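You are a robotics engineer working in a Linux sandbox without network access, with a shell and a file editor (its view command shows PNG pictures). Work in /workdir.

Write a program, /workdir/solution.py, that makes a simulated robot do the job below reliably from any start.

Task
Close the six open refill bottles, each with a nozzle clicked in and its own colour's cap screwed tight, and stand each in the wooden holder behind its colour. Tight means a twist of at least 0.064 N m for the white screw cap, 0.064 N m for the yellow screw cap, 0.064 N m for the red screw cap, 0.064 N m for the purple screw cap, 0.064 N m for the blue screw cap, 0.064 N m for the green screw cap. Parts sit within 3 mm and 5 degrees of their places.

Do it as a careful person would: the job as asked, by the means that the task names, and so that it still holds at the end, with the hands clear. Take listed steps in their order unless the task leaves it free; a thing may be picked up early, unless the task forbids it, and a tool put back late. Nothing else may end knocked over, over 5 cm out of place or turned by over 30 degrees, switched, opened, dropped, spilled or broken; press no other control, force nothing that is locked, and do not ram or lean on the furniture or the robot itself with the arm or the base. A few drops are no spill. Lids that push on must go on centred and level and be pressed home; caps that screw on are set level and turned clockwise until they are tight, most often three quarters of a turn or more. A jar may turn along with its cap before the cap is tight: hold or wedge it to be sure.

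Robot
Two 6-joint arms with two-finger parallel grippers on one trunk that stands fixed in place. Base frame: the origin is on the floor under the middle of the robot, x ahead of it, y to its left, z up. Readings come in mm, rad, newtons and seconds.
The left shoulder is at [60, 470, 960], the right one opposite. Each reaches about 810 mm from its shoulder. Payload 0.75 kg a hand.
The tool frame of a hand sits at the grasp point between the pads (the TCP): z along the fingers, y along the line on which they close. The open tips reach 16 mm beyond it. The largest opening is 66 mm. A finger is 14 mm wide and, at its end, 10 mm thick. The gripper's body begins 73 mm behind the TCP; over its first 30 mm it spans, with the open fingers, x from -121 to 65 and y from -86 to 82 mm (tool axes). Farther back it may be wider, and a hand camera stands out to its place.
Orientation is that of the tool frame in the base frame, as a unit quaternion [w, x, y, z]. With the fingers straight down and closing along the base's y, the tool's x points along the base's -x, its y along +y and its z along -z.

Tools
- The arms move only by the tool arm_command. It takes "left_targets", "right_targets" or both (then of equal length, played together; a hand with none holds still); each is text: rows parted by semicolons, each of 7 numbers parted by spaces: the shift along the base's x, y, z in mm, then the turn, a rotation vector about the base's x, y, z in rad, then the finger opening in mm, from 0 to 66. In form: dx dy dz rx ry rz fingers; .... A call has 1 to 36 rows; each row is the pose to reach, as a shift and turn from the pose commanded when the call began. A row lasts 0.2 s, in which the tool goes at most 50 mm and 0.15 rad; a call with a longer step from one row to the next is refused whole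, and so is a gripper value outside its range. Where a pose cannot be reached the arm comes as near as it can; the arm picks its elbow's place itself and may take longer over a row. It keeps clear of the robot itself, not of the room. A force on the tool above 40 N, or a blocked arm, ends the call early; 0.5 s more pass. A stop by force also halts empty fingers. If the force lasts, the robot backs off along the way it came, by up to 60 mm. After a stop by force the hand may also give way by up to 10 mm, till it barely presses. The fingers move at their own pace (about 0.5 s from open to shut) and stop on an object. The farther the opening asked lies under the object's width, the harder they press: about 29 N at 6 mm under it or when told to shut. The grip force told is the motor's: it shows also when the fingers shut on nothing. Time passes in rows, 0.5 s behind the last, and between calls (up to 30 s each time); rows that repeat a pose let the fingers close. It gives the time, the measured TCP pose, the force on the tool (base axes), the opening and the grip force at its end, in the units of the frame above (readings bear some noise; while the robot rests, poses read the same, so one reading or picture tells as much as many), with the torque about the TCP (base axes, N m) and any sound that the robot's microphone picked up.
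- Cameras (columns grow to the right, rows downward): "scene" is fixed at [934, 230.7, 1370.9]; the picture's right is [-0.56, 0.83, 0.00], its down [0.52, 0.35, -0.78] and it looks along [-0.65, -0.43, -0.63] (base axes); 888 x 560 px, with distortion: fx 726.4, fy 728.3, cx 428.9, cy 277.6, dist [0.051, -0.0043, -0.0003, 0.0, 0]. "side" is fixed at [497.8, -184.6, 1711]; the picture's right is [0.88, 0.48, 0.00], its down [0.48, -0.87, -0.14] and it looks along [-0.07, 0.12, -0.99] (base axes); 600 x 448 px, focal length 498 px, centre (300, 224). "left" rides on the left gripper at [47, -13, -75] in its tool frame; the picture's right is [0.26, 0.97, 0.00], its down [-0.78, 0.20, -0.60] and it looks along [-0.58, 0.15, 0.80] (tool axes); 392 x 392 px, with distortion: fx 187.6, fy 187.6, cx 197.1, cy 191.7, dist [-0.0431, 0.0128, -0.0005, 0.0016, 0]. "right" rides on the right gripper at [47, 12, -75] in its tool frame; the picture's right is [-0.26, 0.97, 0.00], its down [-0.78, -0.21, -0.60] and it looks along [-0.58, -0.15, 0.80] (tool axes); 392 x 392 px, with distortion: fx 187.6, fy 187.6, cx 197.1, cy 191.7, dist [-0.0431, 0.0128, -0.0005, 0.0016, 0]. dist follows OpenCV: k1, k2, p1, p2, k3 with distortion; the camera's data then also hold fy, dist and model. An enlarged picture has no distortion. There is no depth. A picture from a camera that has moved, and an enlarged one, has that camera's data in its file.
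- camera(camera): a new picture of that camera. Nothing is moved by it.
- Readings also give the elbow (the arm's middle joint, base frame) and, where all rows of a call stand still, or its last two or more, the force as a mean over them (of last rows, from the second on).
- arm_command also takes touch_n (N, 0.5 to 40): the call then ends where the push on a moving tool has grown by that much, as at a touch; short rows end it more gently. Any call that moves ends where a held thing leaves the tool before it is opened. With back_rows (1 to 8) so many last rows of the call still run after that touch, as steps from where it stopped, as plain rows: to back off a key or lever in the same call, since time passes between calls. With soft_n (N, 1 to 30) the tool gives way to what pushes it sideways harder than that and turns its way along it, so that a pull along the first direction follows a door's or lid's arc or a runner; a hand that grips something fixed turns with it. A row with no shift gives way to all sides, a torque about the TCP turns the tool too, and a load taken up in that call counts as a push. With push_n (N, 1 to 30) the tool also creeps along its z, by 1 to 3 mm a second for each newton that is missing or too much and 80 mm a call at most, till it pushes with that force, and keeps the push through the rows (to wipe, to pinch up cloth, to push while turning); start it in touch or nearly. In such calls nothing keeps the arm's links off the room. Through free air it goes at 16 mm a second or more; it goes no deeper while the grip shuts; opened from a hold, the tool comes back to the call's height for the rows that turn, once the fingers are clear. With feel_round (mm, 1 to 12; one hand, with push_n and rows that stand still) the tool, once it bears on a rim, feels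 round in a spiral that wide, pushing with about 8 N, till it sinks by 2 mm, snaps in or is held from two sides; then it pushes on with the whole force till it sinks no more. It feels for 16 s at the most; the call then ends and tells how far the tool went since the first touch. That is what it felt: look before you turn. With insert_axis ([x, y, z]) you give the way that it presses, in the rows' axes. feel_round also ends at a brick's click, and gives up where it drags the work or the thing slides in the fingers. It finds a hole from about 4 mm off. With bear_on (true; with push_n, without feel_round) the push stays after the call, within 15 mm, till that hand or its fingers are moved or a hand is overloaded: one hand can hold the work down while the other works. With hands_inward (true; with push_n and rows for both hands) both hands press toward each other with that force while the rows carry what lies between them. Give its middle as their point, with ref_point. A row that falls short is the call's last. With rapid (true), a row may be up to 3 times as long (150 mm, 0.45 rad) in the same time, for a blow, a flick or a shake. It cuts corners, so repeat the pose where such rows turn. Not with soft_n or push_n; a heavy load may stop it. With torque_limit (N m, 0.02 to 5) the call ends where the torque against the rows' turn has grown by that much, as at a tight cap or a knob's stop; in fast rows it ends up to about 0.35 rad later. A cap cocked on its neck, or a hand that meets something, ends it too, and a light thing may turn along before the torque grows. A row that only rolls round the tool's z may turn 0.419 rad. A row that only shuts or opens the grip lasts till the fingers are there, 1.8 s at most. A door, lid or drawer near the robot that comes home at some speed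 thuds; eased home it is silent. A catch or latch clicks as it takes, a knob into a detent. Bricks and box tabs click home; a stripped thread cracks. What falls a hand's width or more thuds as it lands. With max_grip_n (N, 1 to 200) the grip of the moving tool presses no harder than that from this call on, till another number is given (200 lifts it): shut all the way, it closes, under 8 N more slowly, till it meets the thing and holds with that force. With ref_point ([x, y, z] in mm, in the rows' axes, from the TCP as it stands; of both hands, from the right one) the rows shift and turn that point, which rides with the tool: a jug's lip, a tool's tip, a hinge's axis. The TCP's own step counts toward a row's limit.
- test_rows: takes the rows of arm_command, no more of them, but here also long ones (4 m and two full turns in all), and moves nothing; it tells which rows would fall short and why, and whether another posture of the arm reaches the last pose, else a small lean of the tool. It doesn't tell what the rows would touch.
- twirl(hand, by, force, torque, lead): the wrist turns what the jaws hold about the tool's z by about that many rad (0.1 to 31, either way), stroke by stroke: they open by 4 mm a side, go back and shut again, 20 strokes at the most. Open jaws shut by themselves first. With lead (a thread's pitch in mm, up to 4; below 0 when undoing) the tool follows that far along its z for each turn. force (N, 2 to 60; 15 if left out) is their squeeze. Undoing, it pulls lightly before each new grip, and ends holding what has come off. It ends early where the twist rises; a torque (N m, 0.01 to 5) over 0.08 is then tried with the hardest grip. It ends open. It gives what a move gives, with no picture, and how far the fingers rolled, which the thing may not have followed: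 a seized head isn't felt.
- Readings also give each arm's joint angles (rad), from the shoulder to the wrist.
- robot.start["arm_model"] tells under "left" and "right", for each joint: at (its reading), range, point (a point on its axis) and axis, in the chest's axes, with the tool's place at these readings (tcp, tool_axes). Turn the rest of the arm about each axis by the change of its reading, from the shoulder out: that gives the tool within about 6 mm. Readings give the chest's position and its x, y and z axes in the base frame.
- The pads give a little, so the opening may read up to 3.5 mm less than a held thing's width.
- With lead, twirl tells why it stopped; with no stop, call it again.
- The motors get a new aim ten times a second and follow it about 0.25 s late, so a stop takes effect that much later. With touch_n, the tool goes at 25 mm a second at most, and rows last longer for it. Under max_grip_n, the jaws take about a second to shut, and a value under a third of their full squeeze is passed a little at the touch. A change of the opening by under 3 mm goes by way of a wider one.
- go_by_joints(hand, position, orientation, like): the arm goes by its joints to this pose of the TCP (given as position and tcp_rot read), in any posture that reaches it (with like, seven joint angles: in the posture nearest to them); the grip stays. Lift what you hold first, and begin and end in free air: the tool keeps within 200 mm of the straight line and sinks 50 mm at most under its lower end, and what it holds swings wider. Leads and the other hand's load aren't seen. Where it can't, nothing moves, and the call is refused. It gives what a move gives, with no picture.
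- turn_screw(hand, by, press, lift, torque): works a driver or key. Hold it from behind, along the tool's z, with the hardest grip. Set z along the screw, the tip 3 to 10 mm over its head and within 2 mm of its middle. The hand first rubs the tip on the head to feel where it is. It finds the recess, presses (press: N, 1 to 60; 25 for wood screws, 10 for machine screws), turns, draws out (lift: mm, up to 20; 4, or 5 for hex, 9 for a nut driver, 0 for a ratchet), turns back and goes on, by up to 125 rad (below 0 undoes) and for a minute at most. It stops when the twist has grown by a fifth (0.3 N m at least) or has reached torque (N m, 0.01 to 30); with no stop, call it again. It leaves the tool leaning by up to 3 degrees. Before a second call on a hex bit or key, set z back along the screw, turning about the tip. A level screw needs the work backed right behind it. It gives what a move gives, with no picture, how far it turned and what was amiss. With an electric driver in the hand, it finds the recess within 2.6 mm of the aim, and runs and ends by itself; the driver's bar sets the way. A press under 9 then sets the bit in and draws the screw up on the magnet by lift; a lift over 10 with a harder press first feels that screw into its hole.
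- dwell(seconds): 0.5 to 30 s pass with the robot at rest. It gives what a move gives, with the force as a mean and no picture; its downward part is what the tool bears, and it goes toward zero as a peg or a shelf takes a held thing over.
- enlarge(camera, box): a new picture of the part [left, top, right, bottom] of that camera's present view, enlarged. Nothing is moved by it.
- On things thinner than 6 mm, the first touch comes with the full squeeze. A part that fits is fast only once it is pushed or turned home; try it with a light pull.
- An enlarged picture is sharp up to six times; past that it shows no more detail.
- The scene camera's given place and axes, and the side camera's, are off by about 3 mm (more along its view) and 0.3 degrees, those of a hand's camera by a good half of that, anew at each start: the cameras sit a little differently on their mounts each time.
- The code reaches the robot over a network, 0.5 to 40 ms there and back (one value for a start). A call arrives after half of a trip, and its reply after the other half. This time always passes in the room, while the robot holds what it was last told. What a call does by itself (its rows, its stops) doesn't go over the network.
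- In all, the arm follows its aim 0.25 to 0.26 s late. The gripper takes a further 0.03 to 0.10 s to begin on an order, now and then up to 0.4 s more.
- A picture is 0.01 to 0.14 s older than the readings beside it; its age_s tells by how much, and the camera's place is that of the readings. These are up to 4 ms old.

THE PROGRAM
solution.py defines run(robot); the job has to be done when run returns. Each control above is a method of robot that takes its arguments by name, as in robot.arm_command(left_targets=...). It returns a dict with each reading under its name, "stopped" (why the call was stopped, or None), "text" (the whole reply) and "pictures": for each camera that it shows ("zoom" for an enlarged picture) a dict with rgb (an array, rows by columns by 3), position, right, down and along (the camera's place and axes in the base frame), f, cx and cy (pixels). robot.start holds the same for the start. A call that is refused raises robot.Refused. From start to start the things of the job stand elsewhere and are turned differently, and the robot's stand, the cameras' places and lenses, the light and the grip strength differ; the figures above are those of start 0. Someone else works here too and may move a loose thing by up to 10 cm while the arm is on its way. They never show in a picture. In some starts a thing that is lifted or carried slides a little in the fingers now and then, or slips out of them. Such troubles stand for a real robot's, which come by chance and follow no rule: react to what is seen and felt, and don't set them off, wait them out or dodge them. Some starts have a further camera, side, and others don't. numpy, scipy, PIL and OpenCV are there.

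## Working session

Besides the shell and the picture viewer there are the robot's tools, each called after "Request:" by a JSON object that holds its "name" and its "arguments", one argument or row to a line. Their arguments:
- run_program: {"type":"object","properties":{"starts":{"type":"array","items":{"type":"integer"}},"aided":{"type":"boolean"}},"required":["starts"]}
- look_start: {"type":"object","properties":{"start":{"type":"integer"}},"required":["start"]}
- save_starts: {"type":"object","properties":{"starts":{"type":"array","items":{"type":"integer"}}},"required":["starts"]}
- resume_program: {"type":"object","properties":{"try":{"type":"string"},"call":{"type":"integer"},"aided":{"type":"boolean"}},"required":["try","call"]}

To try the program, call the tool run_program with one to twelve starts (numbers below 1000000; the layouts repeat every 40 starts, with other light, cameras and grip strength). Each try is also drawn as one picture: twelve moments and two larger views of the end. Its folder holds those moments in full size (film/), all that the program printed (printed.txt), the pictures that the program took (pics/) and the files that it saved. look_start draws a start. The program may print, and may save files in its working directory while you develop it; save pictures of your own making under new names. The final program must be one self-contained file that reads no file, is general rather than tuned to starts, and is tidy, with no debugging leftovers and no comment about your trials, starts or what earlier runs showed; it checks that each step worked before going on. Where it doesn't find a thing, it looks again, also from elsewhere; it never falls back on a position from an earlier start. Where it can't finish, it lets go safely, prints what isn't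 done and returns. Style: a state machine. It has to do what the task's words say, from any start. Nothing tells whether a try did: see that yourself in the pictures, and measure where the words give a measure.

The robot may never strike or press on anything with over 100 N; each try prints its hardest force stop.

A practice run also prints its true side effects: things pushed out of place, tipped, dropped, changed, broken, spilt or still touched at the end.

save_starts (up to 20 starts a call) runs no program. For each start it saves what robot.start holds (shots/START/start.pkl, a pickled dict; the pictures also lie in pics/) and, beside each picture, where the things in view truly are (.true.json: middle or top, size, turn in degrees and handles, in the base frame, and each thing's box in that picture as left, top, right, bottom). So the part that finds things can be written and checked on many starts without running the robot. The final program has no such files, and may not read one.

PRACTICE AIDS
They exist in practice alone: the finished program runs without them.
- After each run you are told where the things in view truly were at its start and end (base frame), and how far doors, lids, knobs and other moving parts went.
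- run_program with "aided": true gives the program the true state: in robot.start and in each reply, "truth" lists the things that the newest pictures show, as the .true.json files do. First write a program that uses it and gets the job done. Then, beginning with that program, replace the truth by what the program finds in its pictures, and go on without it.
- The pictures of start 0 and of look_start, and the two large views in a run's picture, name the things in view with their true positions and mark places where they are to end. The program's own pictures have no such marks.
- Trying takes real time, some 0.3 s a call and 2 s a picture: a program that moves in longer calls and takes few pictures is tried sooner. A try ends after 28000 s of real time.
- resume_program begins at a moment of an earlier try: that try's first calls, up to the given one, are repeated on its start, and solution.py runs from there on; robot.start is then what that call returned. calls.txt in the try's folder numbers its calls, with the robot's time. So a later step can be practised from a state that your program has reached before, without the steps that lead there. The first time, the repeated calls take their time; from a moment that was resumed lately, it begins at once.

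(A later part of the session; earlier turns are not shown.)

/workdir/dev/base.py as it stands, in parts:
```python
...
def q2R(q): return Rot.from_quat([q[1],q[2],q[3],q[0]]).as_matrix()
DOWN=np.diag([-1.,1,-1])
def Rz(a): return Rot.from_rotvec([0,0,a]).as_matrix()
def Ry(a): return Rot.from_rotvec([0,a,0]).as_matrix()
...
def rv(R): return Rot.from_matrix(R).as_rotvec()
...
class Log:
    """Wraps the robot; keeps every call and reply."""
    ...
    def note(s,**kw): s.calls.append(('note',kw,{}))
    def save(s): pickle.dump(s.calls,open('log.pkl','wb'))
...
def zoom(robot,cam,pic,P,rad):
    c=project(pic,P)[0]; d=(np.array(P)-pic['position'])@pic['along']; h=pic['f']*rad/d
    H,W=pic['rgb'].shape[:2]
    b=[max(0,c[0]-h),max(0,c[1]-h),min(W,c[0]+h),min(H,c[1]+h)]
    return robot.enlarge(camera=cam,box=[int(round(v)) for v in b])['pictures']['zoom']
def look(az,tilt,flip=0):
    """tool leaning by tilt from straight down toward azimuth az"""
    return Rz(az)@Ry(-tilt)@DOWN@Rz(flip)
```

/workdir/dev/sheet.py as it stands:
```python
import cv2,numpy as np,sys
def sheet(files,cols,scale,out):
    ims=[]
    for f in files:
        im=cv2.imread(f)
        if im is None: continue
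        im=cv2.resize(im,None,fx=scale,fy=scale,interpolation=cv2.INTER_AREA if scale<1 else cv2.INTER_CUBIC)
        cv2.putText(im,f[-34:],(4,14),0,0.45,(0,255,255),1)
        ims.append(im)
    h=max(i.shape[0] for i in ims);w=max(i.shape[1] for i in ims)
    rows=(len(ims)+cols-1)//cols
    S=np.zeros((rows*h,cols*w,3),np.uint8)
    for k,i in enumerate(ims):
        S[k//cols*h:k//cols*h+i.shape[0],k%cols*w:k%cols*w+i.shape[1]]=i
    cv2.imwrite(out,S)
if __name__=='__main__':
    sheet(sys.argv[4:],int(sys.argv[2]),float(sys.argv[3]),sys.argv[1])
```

View /workdir/view/a.jpg

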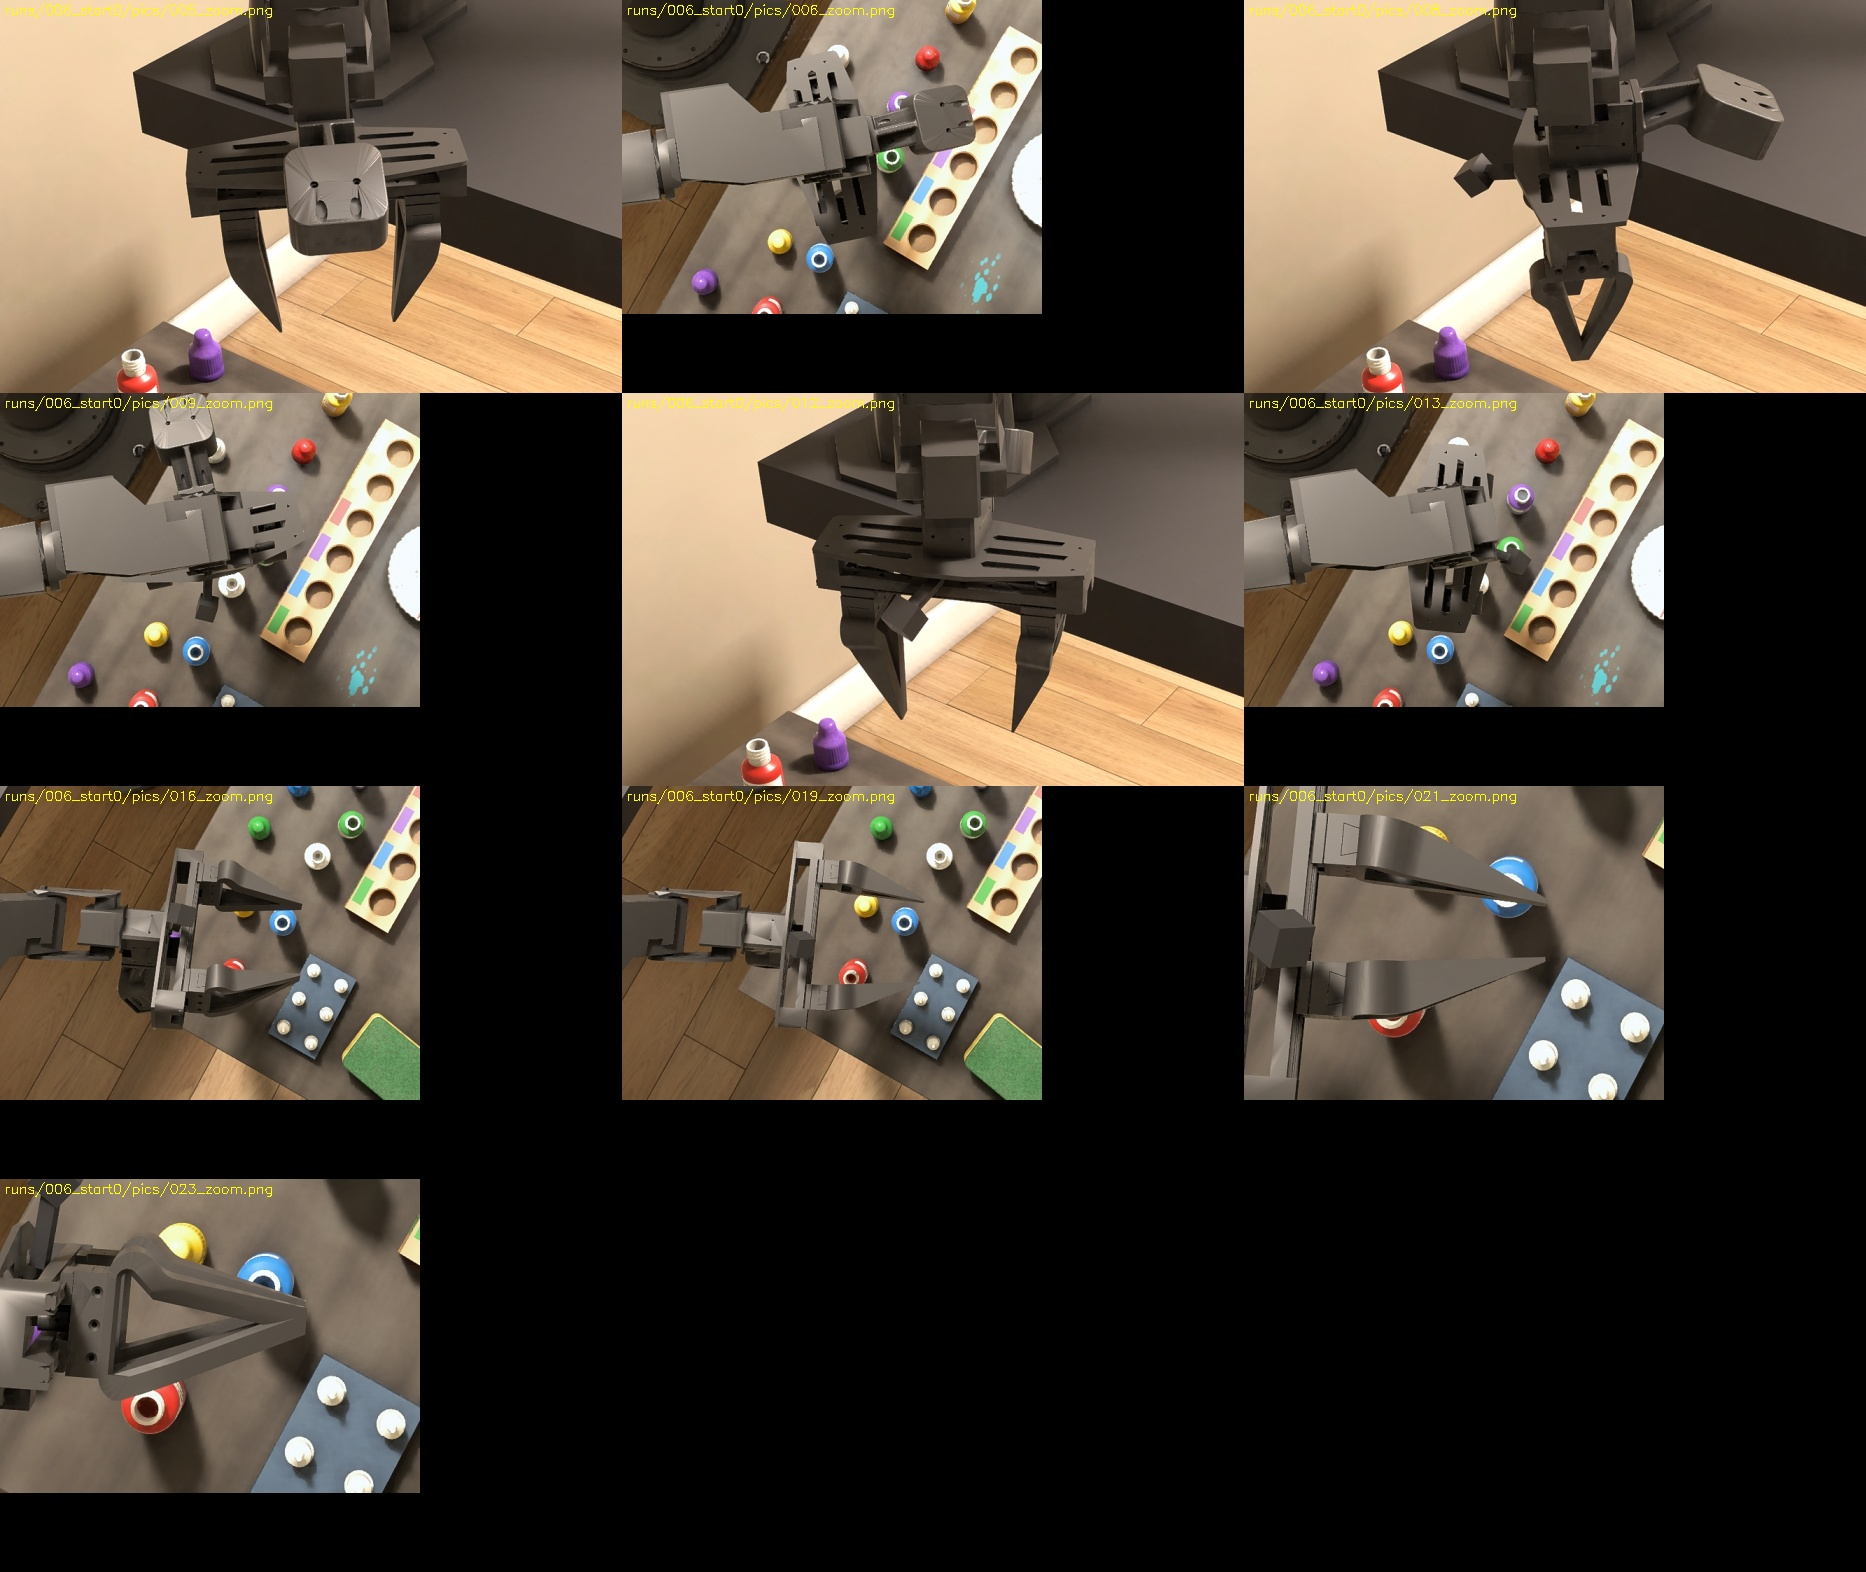

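```bash
cd /workdir; cat > dev/kin.py <<'E'
from base import *
J=[0,1,3,4,5,6]
def rodr(a,t):
    K=np.array([[0,-a[2],a[1]],[a[2],0,-a[0]],[-a[1],a[0],0]])
    return np.eye(3)+np.sin(t)*K+(1-np.cos(t))*K@K
class Kin:
    def __init__(s,start,side):
        m=start['arm_model'][side]; c=np.array(start['chest position'])
        s.q0=np.array(m['at'])[J]; s.lim=np.array(m['range'])[J]
        s.pt=np.array(m['point'])[J]+c; s.ax=np.array(m['axis'])[J]; s.ax/=np.linalg.norm(s.ax,axis=1)[:,None]
        s.p0=np.array(m['tcp'])+c; s.R0=Rot.from_matrix(np.array(m['tool_axes']).T).as_matrix()
    def chain(s,q):
        R=np.eye(3);t=np.zeros(3);P=[];A=[]
        for a,p,d in zip(s.ax,s.pt,q-s.q0):
            P.append(R@p+t);A.append(R@a);M=rodr(a,d);t=R@(p-M@p)+t;R=R@M
        return R@s.p0+t,R@s.R0,np.array(P),np.array(A)
    def fk(s,q): return s.chain(q)[:2]
    def jac(s,q):
        p,R,P,A=s.chain(q); return np.vstack([np.cross(A,p-P).T,A.T])
    def ik(s,p,R,q):
        q=q.copy()
        for i in range(50):
            pp,RR=s.fk(q); e=np.r_[p-pp,rv(R@RR.T)*200]; Jm=s.jac(q); Jm[3:]*=200
            if np.abs(e).max()<1e-3: break
            d=np.linalg.solve(Jm.T@Jm+np.eye(6),Jm.T@e); q+=d/max(1,np.abs(d).max()/0.3)
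        return q
E
cat > dev/id1.py <<'E'
from kin import *
np.set_printoptions(precision=1)
C=pickle.load(open('../runs/006_start0/log.pkl','rb'))
st=C[0][2]
for side in ('left','right'):
    K=Kin(st,side)
    p,R,P,A=K.chain(np.zeros(6)); print(side,'zero pose',p,R.round(3).tolist(),P,A.round(3).tolist())
K=Kin(st,'left'); qp=K.q0
for i,(n,kw,r) in enumerate(C):
    if n=='note' and kw['side']=='left':
        r=C[i-1][2]; q=np.array(r['left_joint angles'])[J]; p,R=K.fk(q)
        qr=K.ik(np.array(r['left_position']),q2R(r['left_tcp_rot']),q)
        qc=K.ik(kw['cp'],kw['cR'],q)
        tau=K.jac(q).T@np.r_[np.array(r['left_force'])/1000,r['left_moment']]
        print(p-r['left_position'],np.degrees(rv(R@q2R(r['left_tcp_rot']).T)),'mv',(q-qp)*1000,'cmd-q',(qc-q)*1000,'tau',tau.round(2).tolist()); qp=q
E
cd dev; python3 id1.py
```

```text
left zero pose [ 119.5  469.8 1759.6] [[1.0, 0.001, -0.001], [-0.001, 1.0, 0.0], [0.001, -0.0, 1.0]] [[  60.1  469.8  911.8]
 [  60.1  469.8  959.9]
 [ 119.7  469.8 1259.9]
 [ 119.7  469.8 1459.9]
 [ 119.7  469.8 1559.9]
 [ 119.7  469.8 1664.7]] [[0.0, 0.0, -1.0], [0.0, 1.0, 0.0], [0.0, 1.0, -0.0], [-0.0, -0.0, -1.0], [0.0, 1.0, 0.0], [-0.0, 0.0, -1.0]]
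right zero pose [ 119.5 -470.2 1759.6] [[1.0, -0.001, -0.001], [0.001, 1.0, 0.0], [0.001, -0.0, 1.0]] [[  60.1 -470.2  911.9]
 [  60.1 -470.2  959.9]
 [ 119.6 -470.2 1259.9]
 [ 119.6 -470.1 1459.9]
 [ 119.6 -470.2 1559.9]
 [ 119.6 -470.2 1664.6]] [[0.0, 0.0, 1.0], [-0.0, 1.0, 0.0], [-0.0, 1.0, -0.0], [-0.0, 0.0, 1.0], [-0.0, 1.0, -0.0], [0.0, 0.0, 1.0]]
[ 0.1 -0.5 -0.3] [0.  0.1 0.1] mv [ -520.9   -33.6   486.4   191.6  -996.1 -2251.3] cmd-q [  2.3  -2.4   7.6 -11.8 -46.1  11.2] tau [0.31, 0.2, 0.86, -0.01, 0.54, -0.02]
[-0.5 -0.6 -0.5] [ 0.   0.1 -0.1] mv [ 16.   2.  -3. -49.   1.  67.] cmd-q [  8.9 -11.3   7.5 -38.2 -36.2  38.1] tau [0.55, 0.84, 1.12, 0.1, 0.42, 0.01]
[-0.4 -0.7 -0.3] [-0.  -0.  -0.1] mv [  2.   0.   7.  -7. -15.  13.] cmd-q [  9.8 -15.4  30.4 -36.7 -53.   40.3] tau [-0.0, -0.54, -0.78, 0.01, -0.31, -0.01]
[ 0.4 -0.5  0.1] [-0.  -0.1 -0.2] mv [  0. -26.  24. -18.  15.   6.] cmd-q [  3.6 -28.5  29.8 -26.2 -38.9  25.9] tau [-0.03, -0.06, -1.38, 0.06, -0.89, 0.01]
[ 0.1 -0.2  0.4] [-0.  -0.1 -0. ] mv [-4. -4. 21. -7. -5. 12.] cmd-q [  3.9 -17.5  21.9 -30.3 -43.4  29.9] tau [-0.13, -0.14, -1.21, 0.05, -0.67, 0.03]
[-0.2 -0.5 -0.7] [ 0.   0.1 -0.1] mv [-209.    6.   67.   58.  -70.  -75.] cmd-q [  2.5   6.3  20.3 -18.4 -47.5  20. ] tau [0.14, -0.56, -0.52, 0.09, -0.13, 0.05]
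[ 0.1  0.4 -0. ] [0. 0. 0.] mv [ 22.  41. -35. -75.   7. 112.] cmd-q [  6.2  10.   -2.3 -36.6 -41.2  36.2] tau [-0.03, 0.12, 1.16, -0.03, 0.63, 0.01]
[ 0.2 -0.8  0.3] [-0.1 -0.  -0.1] mv [  2.   9.  -4. -75.  -7.  73.] cmd-q [  5.2  11.2  -0.2 -46.2 -36.3  46.1] tau [0.26, 0.05, 0.91, 0.06, 0.54, 0.0]
[ 0.  -0.4 -0.4] [ 0.2  0.1 -0. ] mv [ 30.   4.  -3. -47.  11.  40.] cmd-q [  4.4  -8.2  14.3 -37.2 -38.2  34.9] tau [-0.32, 0.43, 0.02, -0.01, -0.11, 0.06]
[ 0.1 -0.1 -0.5] [-0.1  0.1  0. ] mv [ -2.   0.   0.  23.  17. -35.] cmd-q [  3.9 -12.7  17.8 -40.6 -40.7  38.5] tau [-0.14, -0.07, -0.37, -0.02, -0.25, 0.02]
[-0.   0.3  0.1] [ 0.1  0.  -0.1] mv [  -2.  -88. -177.   34.  568. 1414.] cmd-q [  1.1 -13.5 -13.3 -10.7  -2.4  12.4] tau [0.14, 0.87, 0.48, -0.01, -0.11, -0.04]
[ 0.1 -0.2  0.1] [-0.  -0.1  0. ] mv [-16.   0. -28.  -1.  40.   9.] cmd-q [  3.6   4.3 -14.4 -20.7   2.6  15.7] tau [0.32, 0.57, 1.07, 0.15, 0.46, 0.0]
[ 0.2 -0.2 -0.2] [-0.  0.  0.] mv [  2.   0.  11. -16. -39.  34.] cmd-q [  8.2  10.3   6.5 -13.9 -12.1  11.8] tau [-0.15, -0.82, -0.87, -0.01, -0.22, 0.04]
[ 0.   0.2 -0.8] [0.  0.1 0. ] mv [-21.   6.  19.  51. -33. -41.] cmd-q [ 6.1 11.   3.9 -7.2 -9.3  9.4] tau [0.3, -0.42, -0.49, 0.12, -0.08, 0.0]
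[ 0.6 -0.1 -0.2] [0.  0.  0.1] mv [-21.  26. -44.   5.  40.  -7.] cmd-q [  5.   15.2 -19.9  -5.    6.7   3.4] tau [-0.06, 0.19, 0.91, -0.07, 0.56, -0.01]
[ 0.4 -0.1 -0.3] [-0.1 -0.   0. ] mv [-214.  290. -150.   21. -525. -351.] cmd-q [  8.1   6.  -14.7 -34.2 -11.   32. ] tau [0.08, -0.23, 0.47, -0.03, 0.42, -0.01]
[ 0.4 -1.1  0.4] [-0.1 -0.  -0.1] mv [ 33. -16.  40. -54. -23.  91.] cmd-q [  1.8 -23.3   2.4 -32.   -7.3  31.8] tau [-0.5, -0.1, -1.36, -0.07, -0.81, 0.02]
[-0.   0.3 -0. ] [0.  0.1 0. ] mv [-14. -42.  53.  36. -10. -55.] cmd-q [  0.4 -19.1  -4.3 -16.7  -2.6  16.5] tau [0.12, -0.42, -1.48, 0.04, -0.8, 0.0]
[-0.   0.4 -0.3] [0.1 0.  0. ] mv [  0. -12.  28. -28. -33.  75.] cmd-q [  5.  -20.6  -2.1 -37.1  -7.1  39.7] tau [-0.25, -0.54, -1.67, -0.01, -0.91, 0.03]
[ 0.3 -0.7 -0.1] [-0.  0. -0.] mv [ -9.  -2.   5.  51. -21. -62.] cmd-q [  0.7  -1.6 -18.5 -17.2  -6.5  17.5] tau [0.16, 0.68, 0.88, -0.03, 0.45, -0.03]
[0.2 0.  0.2] [-0.1 -0.1  0. ] mv [ 314. -213.  227.  173.  -27. -833.] cmd-q [  6.1 -20.   10.8 -29.  -22.4  25.8] tau [-0.49, 0.25, -0.94, -0.11, -0.7, -0.05]
[ 0.6 -0.3  0.5] [ 0.  -0.   0.1] mv [  7.   0. -11.   9.  35.  -9.] cmd-q [  8.   -8.9  -6.1 -26.4 -20.   27.9] tau [0.4, 1.0, 0.89, 0.0, 0.25, -0.02]
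[ 0.  -0.4 -0. ] [ 0.   0.  -0.1] mv [ 11.   0.   4.  -4. -15.  28.] cmd-q [  9.5 -10.5  17.4 -30.5 -38.9  28.9] tau [-0.0, -0.08, -0.83, 0.04, -0.43, -0.01]
[ 0.3 -0.3 -0. ] [-0.   0.   0.1] mv [ 15.   0.  12.  16. -21. -17.] cmd-q [ 12.7  -2.6  14.9 -42.1 -35.   43. ] tau [-0.2, -0.41, -0.92, -0.02, -0.4, -0.03]
[0.8 0.1 0.1] [-0.  -0.1  0.1] mv [ 21. -26.  98.   1. -79.  19.] cmd-q [ 11.4 -20.5  16.  -28.7 -36.2  36.4] tau [-0.01, -0.01, -1.18, 0.04, -0.6, -0.03]
[ 0.1  0.1 -0.4] [0.1 0.  0. ] mv [ 128.  152. -492. -268.  915.  449.] cmd-q [ 10.2   9.2 -16.2 -20.3  -0.7  12.3] tau [-0.18, 0.56, 1.03, -0.12, 0.5, -0.01]
[-0.1 -0.7 -0. ] [-0.1  0.   0. ] mv [ 10.  12. -23.  -4.  19.   1.] cmd-q [ 11.8   3.2  -4.  -26.3 -14.3  14.9] tau [-0.72, 0.76, 1.55, -0.29, 0.83, 0.03]
[ 0.  -0.  -0.6] [0.  0.1 0.1] mv [  2.  -9.  37.  -9. -31.   6.] cmd-q [ 12.2 -30.4  19.7 -22.4 -25.4  18.5] tau [0.15, -0.1, -1.33, 0.09, -0.92, 0.02]
[0.  0.  0.3] [ 0.  0. -0.] mv [ 12.  -2. -28.  -1.  17.  10.] cmd-q [  9.7  -3.6  -4.2 -13.3 -12.5   9.8] tau [0.03, 0.63, 1.23, 0.01, 0.62, 0.03]
[ 0.  -0.1 -0.7] [0.  0.1 0.1] mv [-22.   2.  -5.  26. -17. -23.] cmd-q [  8.8   2.   -5.3 -17.2 -17.2   6.5] tau [0.21, 0.77, 0.97, 0.01, 0.45, 0.01]
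[ 0.1 -0.3 -0.3] [-0.  0.  0.] mv [-224.   -3.  237.   -2. -395. 1086.] cmd-q [ 1.6 15.  -8.9 -8.6  3.1 11.4] tau [0.23, -0.74, -0.63, 0.08, -0.11, 0.0]
[ 0.1 -0.3  0. ] [0. 0. 0.] mv [ 14.   0.  24.   0. -28.  30.] cmd-q [ 2.9 -3.4 -2.9 -9.5 -0.5 13.3] tau [-0.16, -0.63, -1.25, -0.01, -0.59, 0.03]
[-0.1 -0.4 -0.3] [ 0.1  0.1 -0.1] mv [  0.   0.   2. -26. -10. -18.] cmd-q [ -0.9  -0.1 -13.5 -10.    4.9   7. ] tau [0.19, -0.31, -0.56, 0.07, -0.23, -0.01]
[ 0.  -0.3 -0.1] [ 0.1  0.  -0.1] mv [  0. -18.  26.   3. -13. -12.] cmd-q [ -4.2 -12.   -7.6  -0.3   8.2  -1.2] tau [0.07, -0.4, -1.45, -0.03, -0.8, -0.04]
[-0.   0.6 -0.5] [0.1 0.1 0.1] mv [ 12.  -3.  37. -64. -34.  61.] cmd-q [  2.6 -11.5  -7.6  -8.5   2.3   5.9] tau [-0.06, 0.42, -0.78, -0.02, -0.62, 0.02]
[0.4 0.1 0.2] [-0.  -0.1 -0. ] mv [-164.   31. -335.   75.  350. -325.] cmd-q [  8.4  19.9 -32.8  -7.5  16.3   8.2] tau [0.13, 0.17, 1.1, 0.01, 0.76, -0.02]
[ 0.2  0.3 -0.4] [ 0.   0.  -0.1] mv [  0.  14. -56.   3.  30.  -7.] cmd-q [  7.8   9.5 -21.9  -9.4   4.   11.6] tau [-0.26, 1.05, 1.4, -0.1, 0.67, 0.0]
[-0.2 -0.2 -0.4] [ 0. -0. -0.] mv [  0.   0.  16. -17. -21.  -8.] cmd-q [  5.2   7.1  -4.7 -16.6   0.5   8.1] tau [0.31, -0.56, -0.8, 0.13, -0.35, 0.01]
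[ 0.3 -0.3  0.2] [-0.  -0.1  0. ] mv [ 0.  0.  3. -2.  2.  7.] cmd-q [  5.6  -2.4  -4.7 -14.4  10.8  10.1] tau [-0.61, -0.12, -0.71, -0.21, -0.54, -0.03]
[ 0.1 -0.7  0.3] [ 0.1 -0.  -0. ] mv [-17.  -9.  63.  23. -58.   0.] cmd-q [  2.  -17.5   0.9  -4.8  -6.1   7.8] tau [-0.03, -0.5, -1.69, 0.02, -1.07, 0.0]
```

```bash
cd /workdir; cat > dev/arm2.py <<'E'
from base import *
J=[0,1,3,4,5,6]
LO=np.array([-3.054,-1.815,0.035,-3.054,-1.833,-3.054]);HI=np.array([3.054,1.222,3.107,3.054,2.199,3.054])
UP=np.array([59.55,0,300.]);FORE=300.;HAND=199.7
def fk(S,q):
    A=Rz(q[0]);B=A@Ry(q[1]);C=B@Ry(q[2]);R=C@Rz(q[3])@Ry(q[4])@Rz(q[5])
    return S+B@UP+C[:,2]*FORE+R[:,2]*HAND,R
def ik(S,p,R):
    w=p-R[:,2]*HAND-S; az=np.arctan2(w[1],w[0]); d=np.linalg.norm(w); L=np.linalg.norm(UP); k=np.arctan2(UP[0],UP[2])
    c=(d*d-L*L-FORE**2)/(2*L*FORE)
    if abs(c)>1: return None
    e=np.arccos(c); q1=np.arctan2(np.hypot(w[0],w[1]),w[2])-np.arctan2(FORE*np.sin(e),L+FORE*c)-k; q2=e+k
    M=(Rz(az)@Ry(q1+q2)).T@R
    return np.array([az,q1,q2,np.arctan2(M[1,2],M[0,2]),np.arccos(np.clip(M[2,2],-1,1)),np.arctan2(M[2,1],-M[2,0])])
def jac(S,q):
    p,R=fk(S,q); Jm=np.zeros((6,6))
    for i in range(6):
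        d=np.zeros(6);d[i]=1e-6;p2,R2=fk(S,q+d);Jm[:3,i]=(p2-p)*1e6;Jm[3:,i]=rv(R2@R.T)*1e6
    return Jm
def R2q(R):
    x=Rot.from_matrix(R).as_quat(); return [float(x[3]),float(x[0]),float(x[1]),float(x[2])]
class Arm:
    def __init__(s,robot,side,verbose=True):
        s.robot=robot;s.side=side;r=robot.start;s.verbose=verbose
        s.S=np.array([60,470 if side=='left' else -470,960.]); s.sign=np.array([-1,1,1,-1,1,-1] if side=='left' else [1]*6)
        s.read(r); s.qc=s.q.copy(); s.g=66
    def read(s,r):
        k=s.side
        s.p=np.array(r[k+'_position']);s.R=q2R(r[k+'_tcp_rot']);s.f=np.array(r[k+'_force']);s.m=np.array(r[k+'_moment'])
        s.w=r[k+'_grip_width'];s.gf=r[k+'_grasp_force'];s.qj=np.array(r[k+'_joint angles'])[J]*s.sign;s.t=r['clock']
        p,R=fk(s.S,s.qj);Jm=jac(s.S,s.qj)
        A=np.vstack([Jm[:3]/0.08,Jm[3:]/0.0007,np.eye(6)/0.0006]);b=np.r_[(s.p-p)/0.08,rv(s.R@R.T)/0.0007,np.zeros(6)]
        s.q=s.qj+np.linalg.lstsq(A,b,rcond=None)[0]
    def anchor(s,p,R):
        r=s.robot.go_by_joints(hand=s.side,position=[float(v) for v in p],orientation=R2q(R)); s.read(r); s.qc=ik(s.S,np.array(p,float),R)
        print('anchor',(s.qc-s.q)*1000,s.t,r['stopped']); return r
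    def rows(s,qs,g=None,**kw):
        if g is not None: s.g=g
        p0,R0=fk(s.S,s.qc);rows=[]
        for q in qs:
            p,R=fk(s.S,q);rows.append(np.r_[p-p0,rv(R@R0.T),s.g])
        t=time.time()
        r=s.robot.arm_command(**{s.side+'_targets':'; '.join(' '.join(f'{v:.5f}' for v in x) for x in rows)},**kw)
        s.qc=np.array(qs[-1]);s.read(r)
        s.robot.note(side=s.side,qc=s.qc,q=s.q)
        if s.verbose: print(s.side,'t',s.t,'p',s.p,'lag',((s.qc-s.q)*1000).round(1),'f',s.f,'m',s.m,'w',s.w,s.gf,r['stopped'],[l for l in r['text'].split('\n') if not l.startswith(('left_','right_','clock','chest')) and 'allow' not in l])
        return r
    def goq(s,q,g=None,step=40,rstep=0.12,hold=0,**kw):
        n=1
        while True:
            qs=[s.qc+(q-s.qc)*i/n for i in range(n+1)];F=[fk(s.S,x) for x in qs]
            if all(np.linalg.norm(a[0]-b[0])<step and np.linalg.norm(rv(a[1]@b[1].T))<rstep for a,b in zip(F,F[1:])): break
            n+=1
        qs=qs[1:]+[q]*hold
        while qs: r=s.rows(qs[:36],g,**kw); qs=qs[36:]
        return r
    def go(s,p,R,**kw): return s.goq(ik(s.S,np.array(p,float),R),**kw)
E
cat > solution.py <<'E'
import sys; sys.path.insert(0,'/workdir/dev')
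from arm2 import *
def run(robot):
    robot=Log(robot)
    try: main(robot)
    finally: robot.save()
def main(robot):
    R=Arm(robot,'right',0);L=Arm(robot,'left',0)
    L.anchor([300,330,1050],DOWN)
    R.anchor([400,-250,950],DOWN)
    def shots(P,rad):
        pic=robot.camera(camera='right')['pictures']['right']
        for p,r in zip(P,rad):
            try: zoom(robot,'right',pic,p,r)
            except Exception as e: print(e)
    R.go([400,-390,900],look(0.25,0.9)); 
    R.go([400,-365,825],look(0.25,0.9)); shots([[476,-318,785],[401,-325,770],[476,-318,812]],[50,32,22])
    R.go([400,-390,900],look(0.25,0.9)); 
    R.go([520,-385,900],look(0.25,0.9)); 
    R.go([520,-385,815],look(0.25,0.9)); shots([[553,-342,775],[587,-342,775]],[22,22])
    R.go([520,-385,900],look(0.25,0.9)); 
    for P,M in (([480,-200,900],look(0.3,0.0)),([300,-300,900],look(0.3,0.0)),([620,-130,900],look(0.5,0.7))):
        R.go(P,M); q0=R.qc.copy()
        for k in [-4,4,3,2,1,0,-1,-2,-3,-4,-3,-2,-1,0,1,2,3,4,3.9,4.1,4.2,4.3]:
            R.goq(q0+k*np.array([4,6,-8,10,8,10])/1000)
            if P[0]==480 and k in (-4,4,0,2,-2): robot.enlarge(camera='right',box=[120,20,300,200])
E
```

```text
(no output)
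```

Request:
{"name": "run_program", "arguments": {
  "starts": [0],
  "aided": true
}}

```text
start 0: the program ran to its end; ended at 87 s after 94 calls; force stops 0; side effects: none; picture: runs/007_start0/film.png
truly, at the start (base frame, mm): wooden bottle holder middle [582.0, -60.0, 762.0], turned -92.0 degrees; white refill bottle middle [497.0, -163.0, 785.0], turned -93.0 degrees; yellow refill bottle middle [502.0, 71.0, 785.0], turned -84.0 degrees; red refill bottle middle [476.0, -318.0, 785.0], turned 101.0 degrees; purple refill bottle middle [496.0, -60.0, 785.0], turned -61.0 degrees; blue refill bottle middle [498.0, -242.0, 785.0], turned -79.0 degrees; green refill bottle middle [513.0, -115.0, 785.0], turned -66.0 degrees; dropper nozzle middle [553.0, -274.0, 770.0], turned -90.0 degrees; white screw cap middle [409.0, -42.0, 770.0], turned -102.0 degrees; dropper nozzle middle [553.0, -308.0, 770.0], turned -90.0 degrees; yellow screw cap middle [451.0, -249.0, 770.0], turned -81.0 degrees; dropper nozzle middle [553.0, -342.0, 770.0], turned -90.0 degrees; red screw cap middle [497.0, 5.0, 770.0], turned -166.0 degrees; dropper nozzle middle [587.0, -274.0, 770.0], turned -90.0 degrees; purple screw cap middle [401.0, -325.0, 770.0], turned -96.0 degrees; dropper nozzle middle [587.0, -308.0, 770.0], turned -90.0 degrees
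truly, at the end (base frame, mm): wooden bottle holder middle [582.0, -60.0, 762.0], turned -92.0 degrees; white refill bottle middle [497.0, -163.0, 785.0], turned -93.0 degrees; yellow refill bottle middle [502.0, 71.0, 785.0], turned -84.0 degrees; red refill bottle middle [476.0, -318.0, 785.0], turned 101.0 degrees; purple refill bottle middle [496.0, -60.0, 785.0], turned -61.0 degrees; blue refill bottle middle [498.0, -242.0, 785.0], turned -79.0 degrees; green refill bottle middle [513.0, -115.0, 785.0], turned -66.0 degrees; dropper nozzle middle [553.0, -274.0, 770.0], turned -90.0 degrees; white screw cap middle [409.0, -42.0, 770.0], turned -102.0 degrees; dropper nozzle middle [553.0, -308.0, 770.0], turned -90.0 degrees; yellow screw cap middle [451.0, -249.0, 770.0], turned -81.0 degrees; dropper nozzle middle [553.0, -342.0, 770.0], turned -90.0 degrees; red screw cap middle [497.0, 5.0, 770.0], turned -166.0 degrees; dropper nozzle middle [587.0, -274.0, 770.0], turned -90.0 degrees; purple screw cap middle [401.0, -325.0, 770.0], turned -96.0 degrees; dropper nozzle middle [587.0, -308.0, 770.0], turned -90.0 degrees
anchor [  2.34 -17.44   1.86   0.22  -4.73  -0.48] 1.6 None
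anchor [ 0.51 -0.18 -3.77 -2.27  1.    1.84] 2.8 None
```

```bash
cd /workdir; cat > dev/id2.py <<'E'
from arm2 import *
import matplotlib
E
python3 -c "import matplotlib" ; cat > dev/id2.py <<'E'
from arm2 import *
np.set_printoptions(precision=1)
C=pickle.load(open('../runs/007_start0/log.pkl','rb'))
N=[(kw,C[i-1][2]) for i,(n,kw,r) in enumerate(C) if n=='note']
qp=N[0][0]['q'];cp=N[0][0]['qc']
for k,(kw,r) in enumerate(N):
    if k<30 or k%3==0: print(k,'dc',((kw['qc']-cp)*1000).round(),'dq',(kw['q']-qp)*1000,'lag',(kw['qc']-kw['q'])*1000)
    qp=kw['q'];cp=kw['qc']
E
cd dev; python3 id2.py; cd ..; python3 dev/sheet.py view/a.jpg 4 1.2 $(ls runs/007_start0/pics/*.png | sed -n 5,12p)
```

```text
0 dc [0. 0. 0. 0. 0. 0.] dq [0. 0. 0. 0. 0. 0.] lag [ -0.4 -14.1   3.8  20.9   5.3 -24.2]
1 dc [  123.   370.    11. -6066.   382.  6169.] dq [  148.6   349.3    13.9 -5968.6   368.1  6086. ] lag [-26.4   6.7   1.2 -76.3  18.9  58.4]
2 dc [ -123.  -370.   -11.  6066.  -382. -6169.] dq [ -153.8  -346.5    -2.1  5948.1  -356.9 -6078.6] lag [  4.9 -17.   -8.   41.4  -6.  -31.7]
3 dc [ -67.  318. -423. -366.  -89.  322.] dq [ -69.5  311.7 -423.7 -365.1  -90.7  327.6] lag [  7.6 -10.7  -6.8  40.1  -4.7 -37.2]
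4 dc [   0.  259.   23.  284.  269. -296.] dq [   1.2  255.    11.9  310.6  259.6 -330.2] lag [ 6.4 -7.   3.8 13.8  4.9 -2.8]
5 dc [   0. -259.  -23. -284. -269.  296.] dq [   3.3 -235.2  -10.  -274.1 -261.4  296.9] lag [  3.1 -30.5  -8.8   3.6  -3.   -3.9]
6 dc [  422.   394.  -947. -2673.  1118.  3013.] dq [  422.8   368.6  -942.7 -2665.4  1115.7  3003. ] lag [  2.6  -5.2 -13.6  -3.7  -0.4   6.2]
7 dc [-16. -24.  32. -40. -32. -40.] dq [-12.5   1.8  23.2 -39.7 -30.8 -34.4] lag [ -0.9 -31.   -4.8  -3.9  -1.6   0.6]
8 dc [ 32.  48. -64.  80.  64.  80.] dq [ 33.6  19.6 -51.6  71.7  59.   78.4] lag [ -2.5  -2.6 -17.2   4.4   3.4   2.2]
9 dc [ -4.  -6.   8. -10.  -8. -10.] dq [-3.2  1.2 -7.1 -5.1  4.9 -1.9] lag [-3.2 -9.8 -2.  -0.6 -9.5 -5.9]
10 dc [ -4.  -6.   8. -10.  -8. -10.] dq [ -2.9   0.6   3.8  -9.2  -9.4 -10.2] lag [ -4.3 -16.4   2.1  -1.3  -8.1  -5.7]
11 dc [ -4.  -6.   8. -10.  -8. -10.] dq [ -4.7  -0.8   7.7  -7.1  -7.7 -10.1] lag [ -3.6 -21.6   2.4  -4.3  -8.4  -5.6]
12 dc [ -4.  -6.   8. -10.  -8. -10.] dq [ -4.6  -0.6  15.  -11.  -15.4 -12.8] lag [ -3.  -27.   -4.5  -3.3  -0.9  -2.8]
13 dc [ -4.  -6.   8. -10.  -8. -10.] dq [ -7.7   0.4  -0.3  -7.7  -0.1 -13.9] lag [  0.7 -33.4   3.8  -5.6  -8.8   1.1]
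14 dc [ -4.  -6.   8. -10.  -8. -10.] dq [ -0.9  -0.6   7.  -14.8 -10.7  -4.9] lag [ -2.4 -38.8   4.8  -0.8  -6.2  -4.1]
15 dc [ -4.  -6.   8. -10.  -8. -10.] dq [ -4.8  -7.9  11.   -7.1  -7.4 -10.8] lag [ -1.6 -36.8   1.8  -3.7  -6.8  -3.3]
16 dc [ -4.  -6.   8. -10.  -8. -10.] dq [ -4.8  -7.4   9.3 -10.4  -8.7 -15.3] lag [ -0.8 -35.5   0.6  -3.3  -6.1   2. ]
17 dc [ 4.  6. -8. 10.  8. 10.] dq [ 1.3 -1.   1.1  6.6  1.8  8.5] lag [  2.  -28.5  -8.5   0.1   0.2   3.5]
18 dc [ 4.  6. -8. 10.  8. 10.] dq [ 2.5 -0.3 -0.3  8.9  0.3  6.6] lag [  3.4 -22.2 -16.3   1.2   7.8   6.9]
19 dc [ 4.  6. -8. 10.  8. 10.] dq [  4.2   0.3 -11.6  10.5  14.   12.2] lag [  3.3 -16.5 -12.7   0.7   1.8   4.8]
20 dc [ 4.  6. -8. 10.  8. 10.] dq [ 5.4 -0.4 -0.8  8.2  1.8  9.2] lag [  1.9 -10.1 -19.9   2.6   8.    5.5]
21 dc [ 4.  6. -8. 10.  8. 10.] dq [  5.2   0.8 -11.4   6.9  11.8  12.3] lag [  0.7  -4.9 -16.5   5.7   4.2   3.2]
22 dc [ 4.  6. -8. 10.  8. 10.] dq [ 3.7  4.8 -9.1 11.2 12.5 11.5] lag [  1.   -3.7 -15.4   4.5  -0.3   1.7]
23 dc [ 4.  6. -8. 10.  8. 10.] dq [ 2.6  4.8 -5.   8.7  0.5  7.5] lag [  2.5  -2.5 -18.3   5.9   7.2   4.2]
24 dc [ 4.  6. -8. 10.  8. 10.] dq [ 7.4  6.1 -7.3  7.3  9.8 11.9] lag [ -0.9  -2.6 -19.1   8.6   5.5   2.3]
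25 dc [-0. -1.  1. -1. -1. -1.] dq [ 0.1  0.  -0.3  5.6 -0.1  0.2] lag [ -1.3  -3.3 -18.    2.    4.7   1.1]
26 dc [ 1.  1. -2.  2.  2.  2.] dq [-0.2 -0.1  0.1  0.6 -0.2 -0.2] lag [ -0.3  -2.  -19.7   3.4   6.5   3.3]
27 dc [ 0.  1. -1.  1.  1.  1.] dq [ 0.   0.5 -0.7  0.   0.1  0. ] lag [  0.1  -1.9 -19.7   4.4   7.2   4.2]
28 dc [ 0.  1. -1.  1.  1.  1.] dq [ 0.   0.4 -0.8 -0.   0.6  0. ] lag [  0.5  -1.8 -19.7   5.4   7.4   5.2]
29 dc [  28. -647.  954.  -43. -333.    2.] dq [  24.4 -630.1  933.6  -37.8 -317.7    3.5] lag [  3.9 -18.5   0.5   0.1  -7.8   3.7]
30 dc [-16. -24.  32. -40. -32. -40.] dq [-11.7 -24.7  33.3 -34.7 -31.5 -36.4] lag [ -0.4 -17.8  -0.8  -5.2  -8.3   0. ]
33 dc [ -4.  -6.   8. -10.  -8. -10.] dq [-1.3  0.5  1.6 -9.8 -8.6 -7.6] lag [ -0.1 -13.9  -1.4  -0.5  -4.2  -3.8]
36 dc [ -4.  -6.   8. -10.  -8. -10.] dq [ -2.9  -3.8   3.7  -9.   -2.9 -12. ] lag [ -2.9 -22.8   6.4   0.3 -12.5  -3. ]
39 dc [ -4.  -6.   8. -10.  -8. -10.] dq [-5.7 -5.1  9.3 -8.7 -6.9 -7.8] lag [ -1.8 -22.    2.7  -2.   -7.7  -3.1]
42 dc [ 4.  6. -8. 10.  8. 10.] dq [ 3.   0.1 -1.2  9.2  3.   5.4] lag [  2.   -3.9 -16.6   3.7   4.4   4. ]
45 dc [ 4.  6. -8. 10.  8. 10.] dq [ 2.2  6.5 -9.7 10.8  6.7  6.8] lag [  1.5   0.6 -15.2   6.    5.    0.8]
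48 dc [-0. -1.  1. -1. -1. -1.] dq [ 0.   0.2 -0.5  2.1  0.2  0.4] lag [  0.7  -2.1 -12.8   0.2  -0.7   4. ]
51 dc [ 0.  1. -1.  1.  1.  1.] dq [ 0.   0.5 -0.5  0.  -0.   0. ] lag [  0.3  -0.8 -14.1   4.3   2.9   4.6]
54 dc [ 32.  48. -64.  80.  64.  80.] dq [ 30.6  24.6 -45.3  76.1  52.3  67.5] lag [ -1.8  -2.1 -25.8   7.8   3.6  -3.1]
57 dc [ -4.  -6.   8. -10.  -8. -10.] dq [ -2.7  -0.4   8.6 -17.5 -12.1   0.8] lag [ -3.9 -20.   -9.8   4.5   0.6  -8. ]
60 dc [ -4.  -6.   8. -10.  -8. -10.] dq [ -3.9   0.4  10.2  -6.9 -10.2 -12.5] lag [ -2.5 -37.4  -6.6  -5.9   0.6   0.9]
63 dc [ 4.  6. -8. 10.  8. 10.] dq [ 0.1 -1.   0.3  1.6  2.5 12.6] lag [  1.2 -35.2 -10.4   8.1   2.1  -6.2]
66 dc [ 4.  6. -8. 10.  8. 10.] dq [ 1.1  0.  -9.  11.7  7.9  7.3] lag [  1.7 -16.4 -14.5   9.   -2.9  -5.7]
69 dc [ 4.  6. -8. 10.  8. 10.] dq [  5.2   8.5 -13.9   4.1  13.2  11.8] lag [  1.8  -8.1 -13.7   5.4  -1.6  -1. ]
72 dc [ 1.  1. -2.  2.  2.  2.] dq [ 0.1  0.4 -1.5  0.   0.5  0. ] lag [  3.9  -7.7 -12.8  -0.8  -2.4   3.1]Traceback (most recent call last):
  File "<string>", line 1, in <module>
    import matplotlib
ModuleNotFoundError: No module named 'matplotlib'
```

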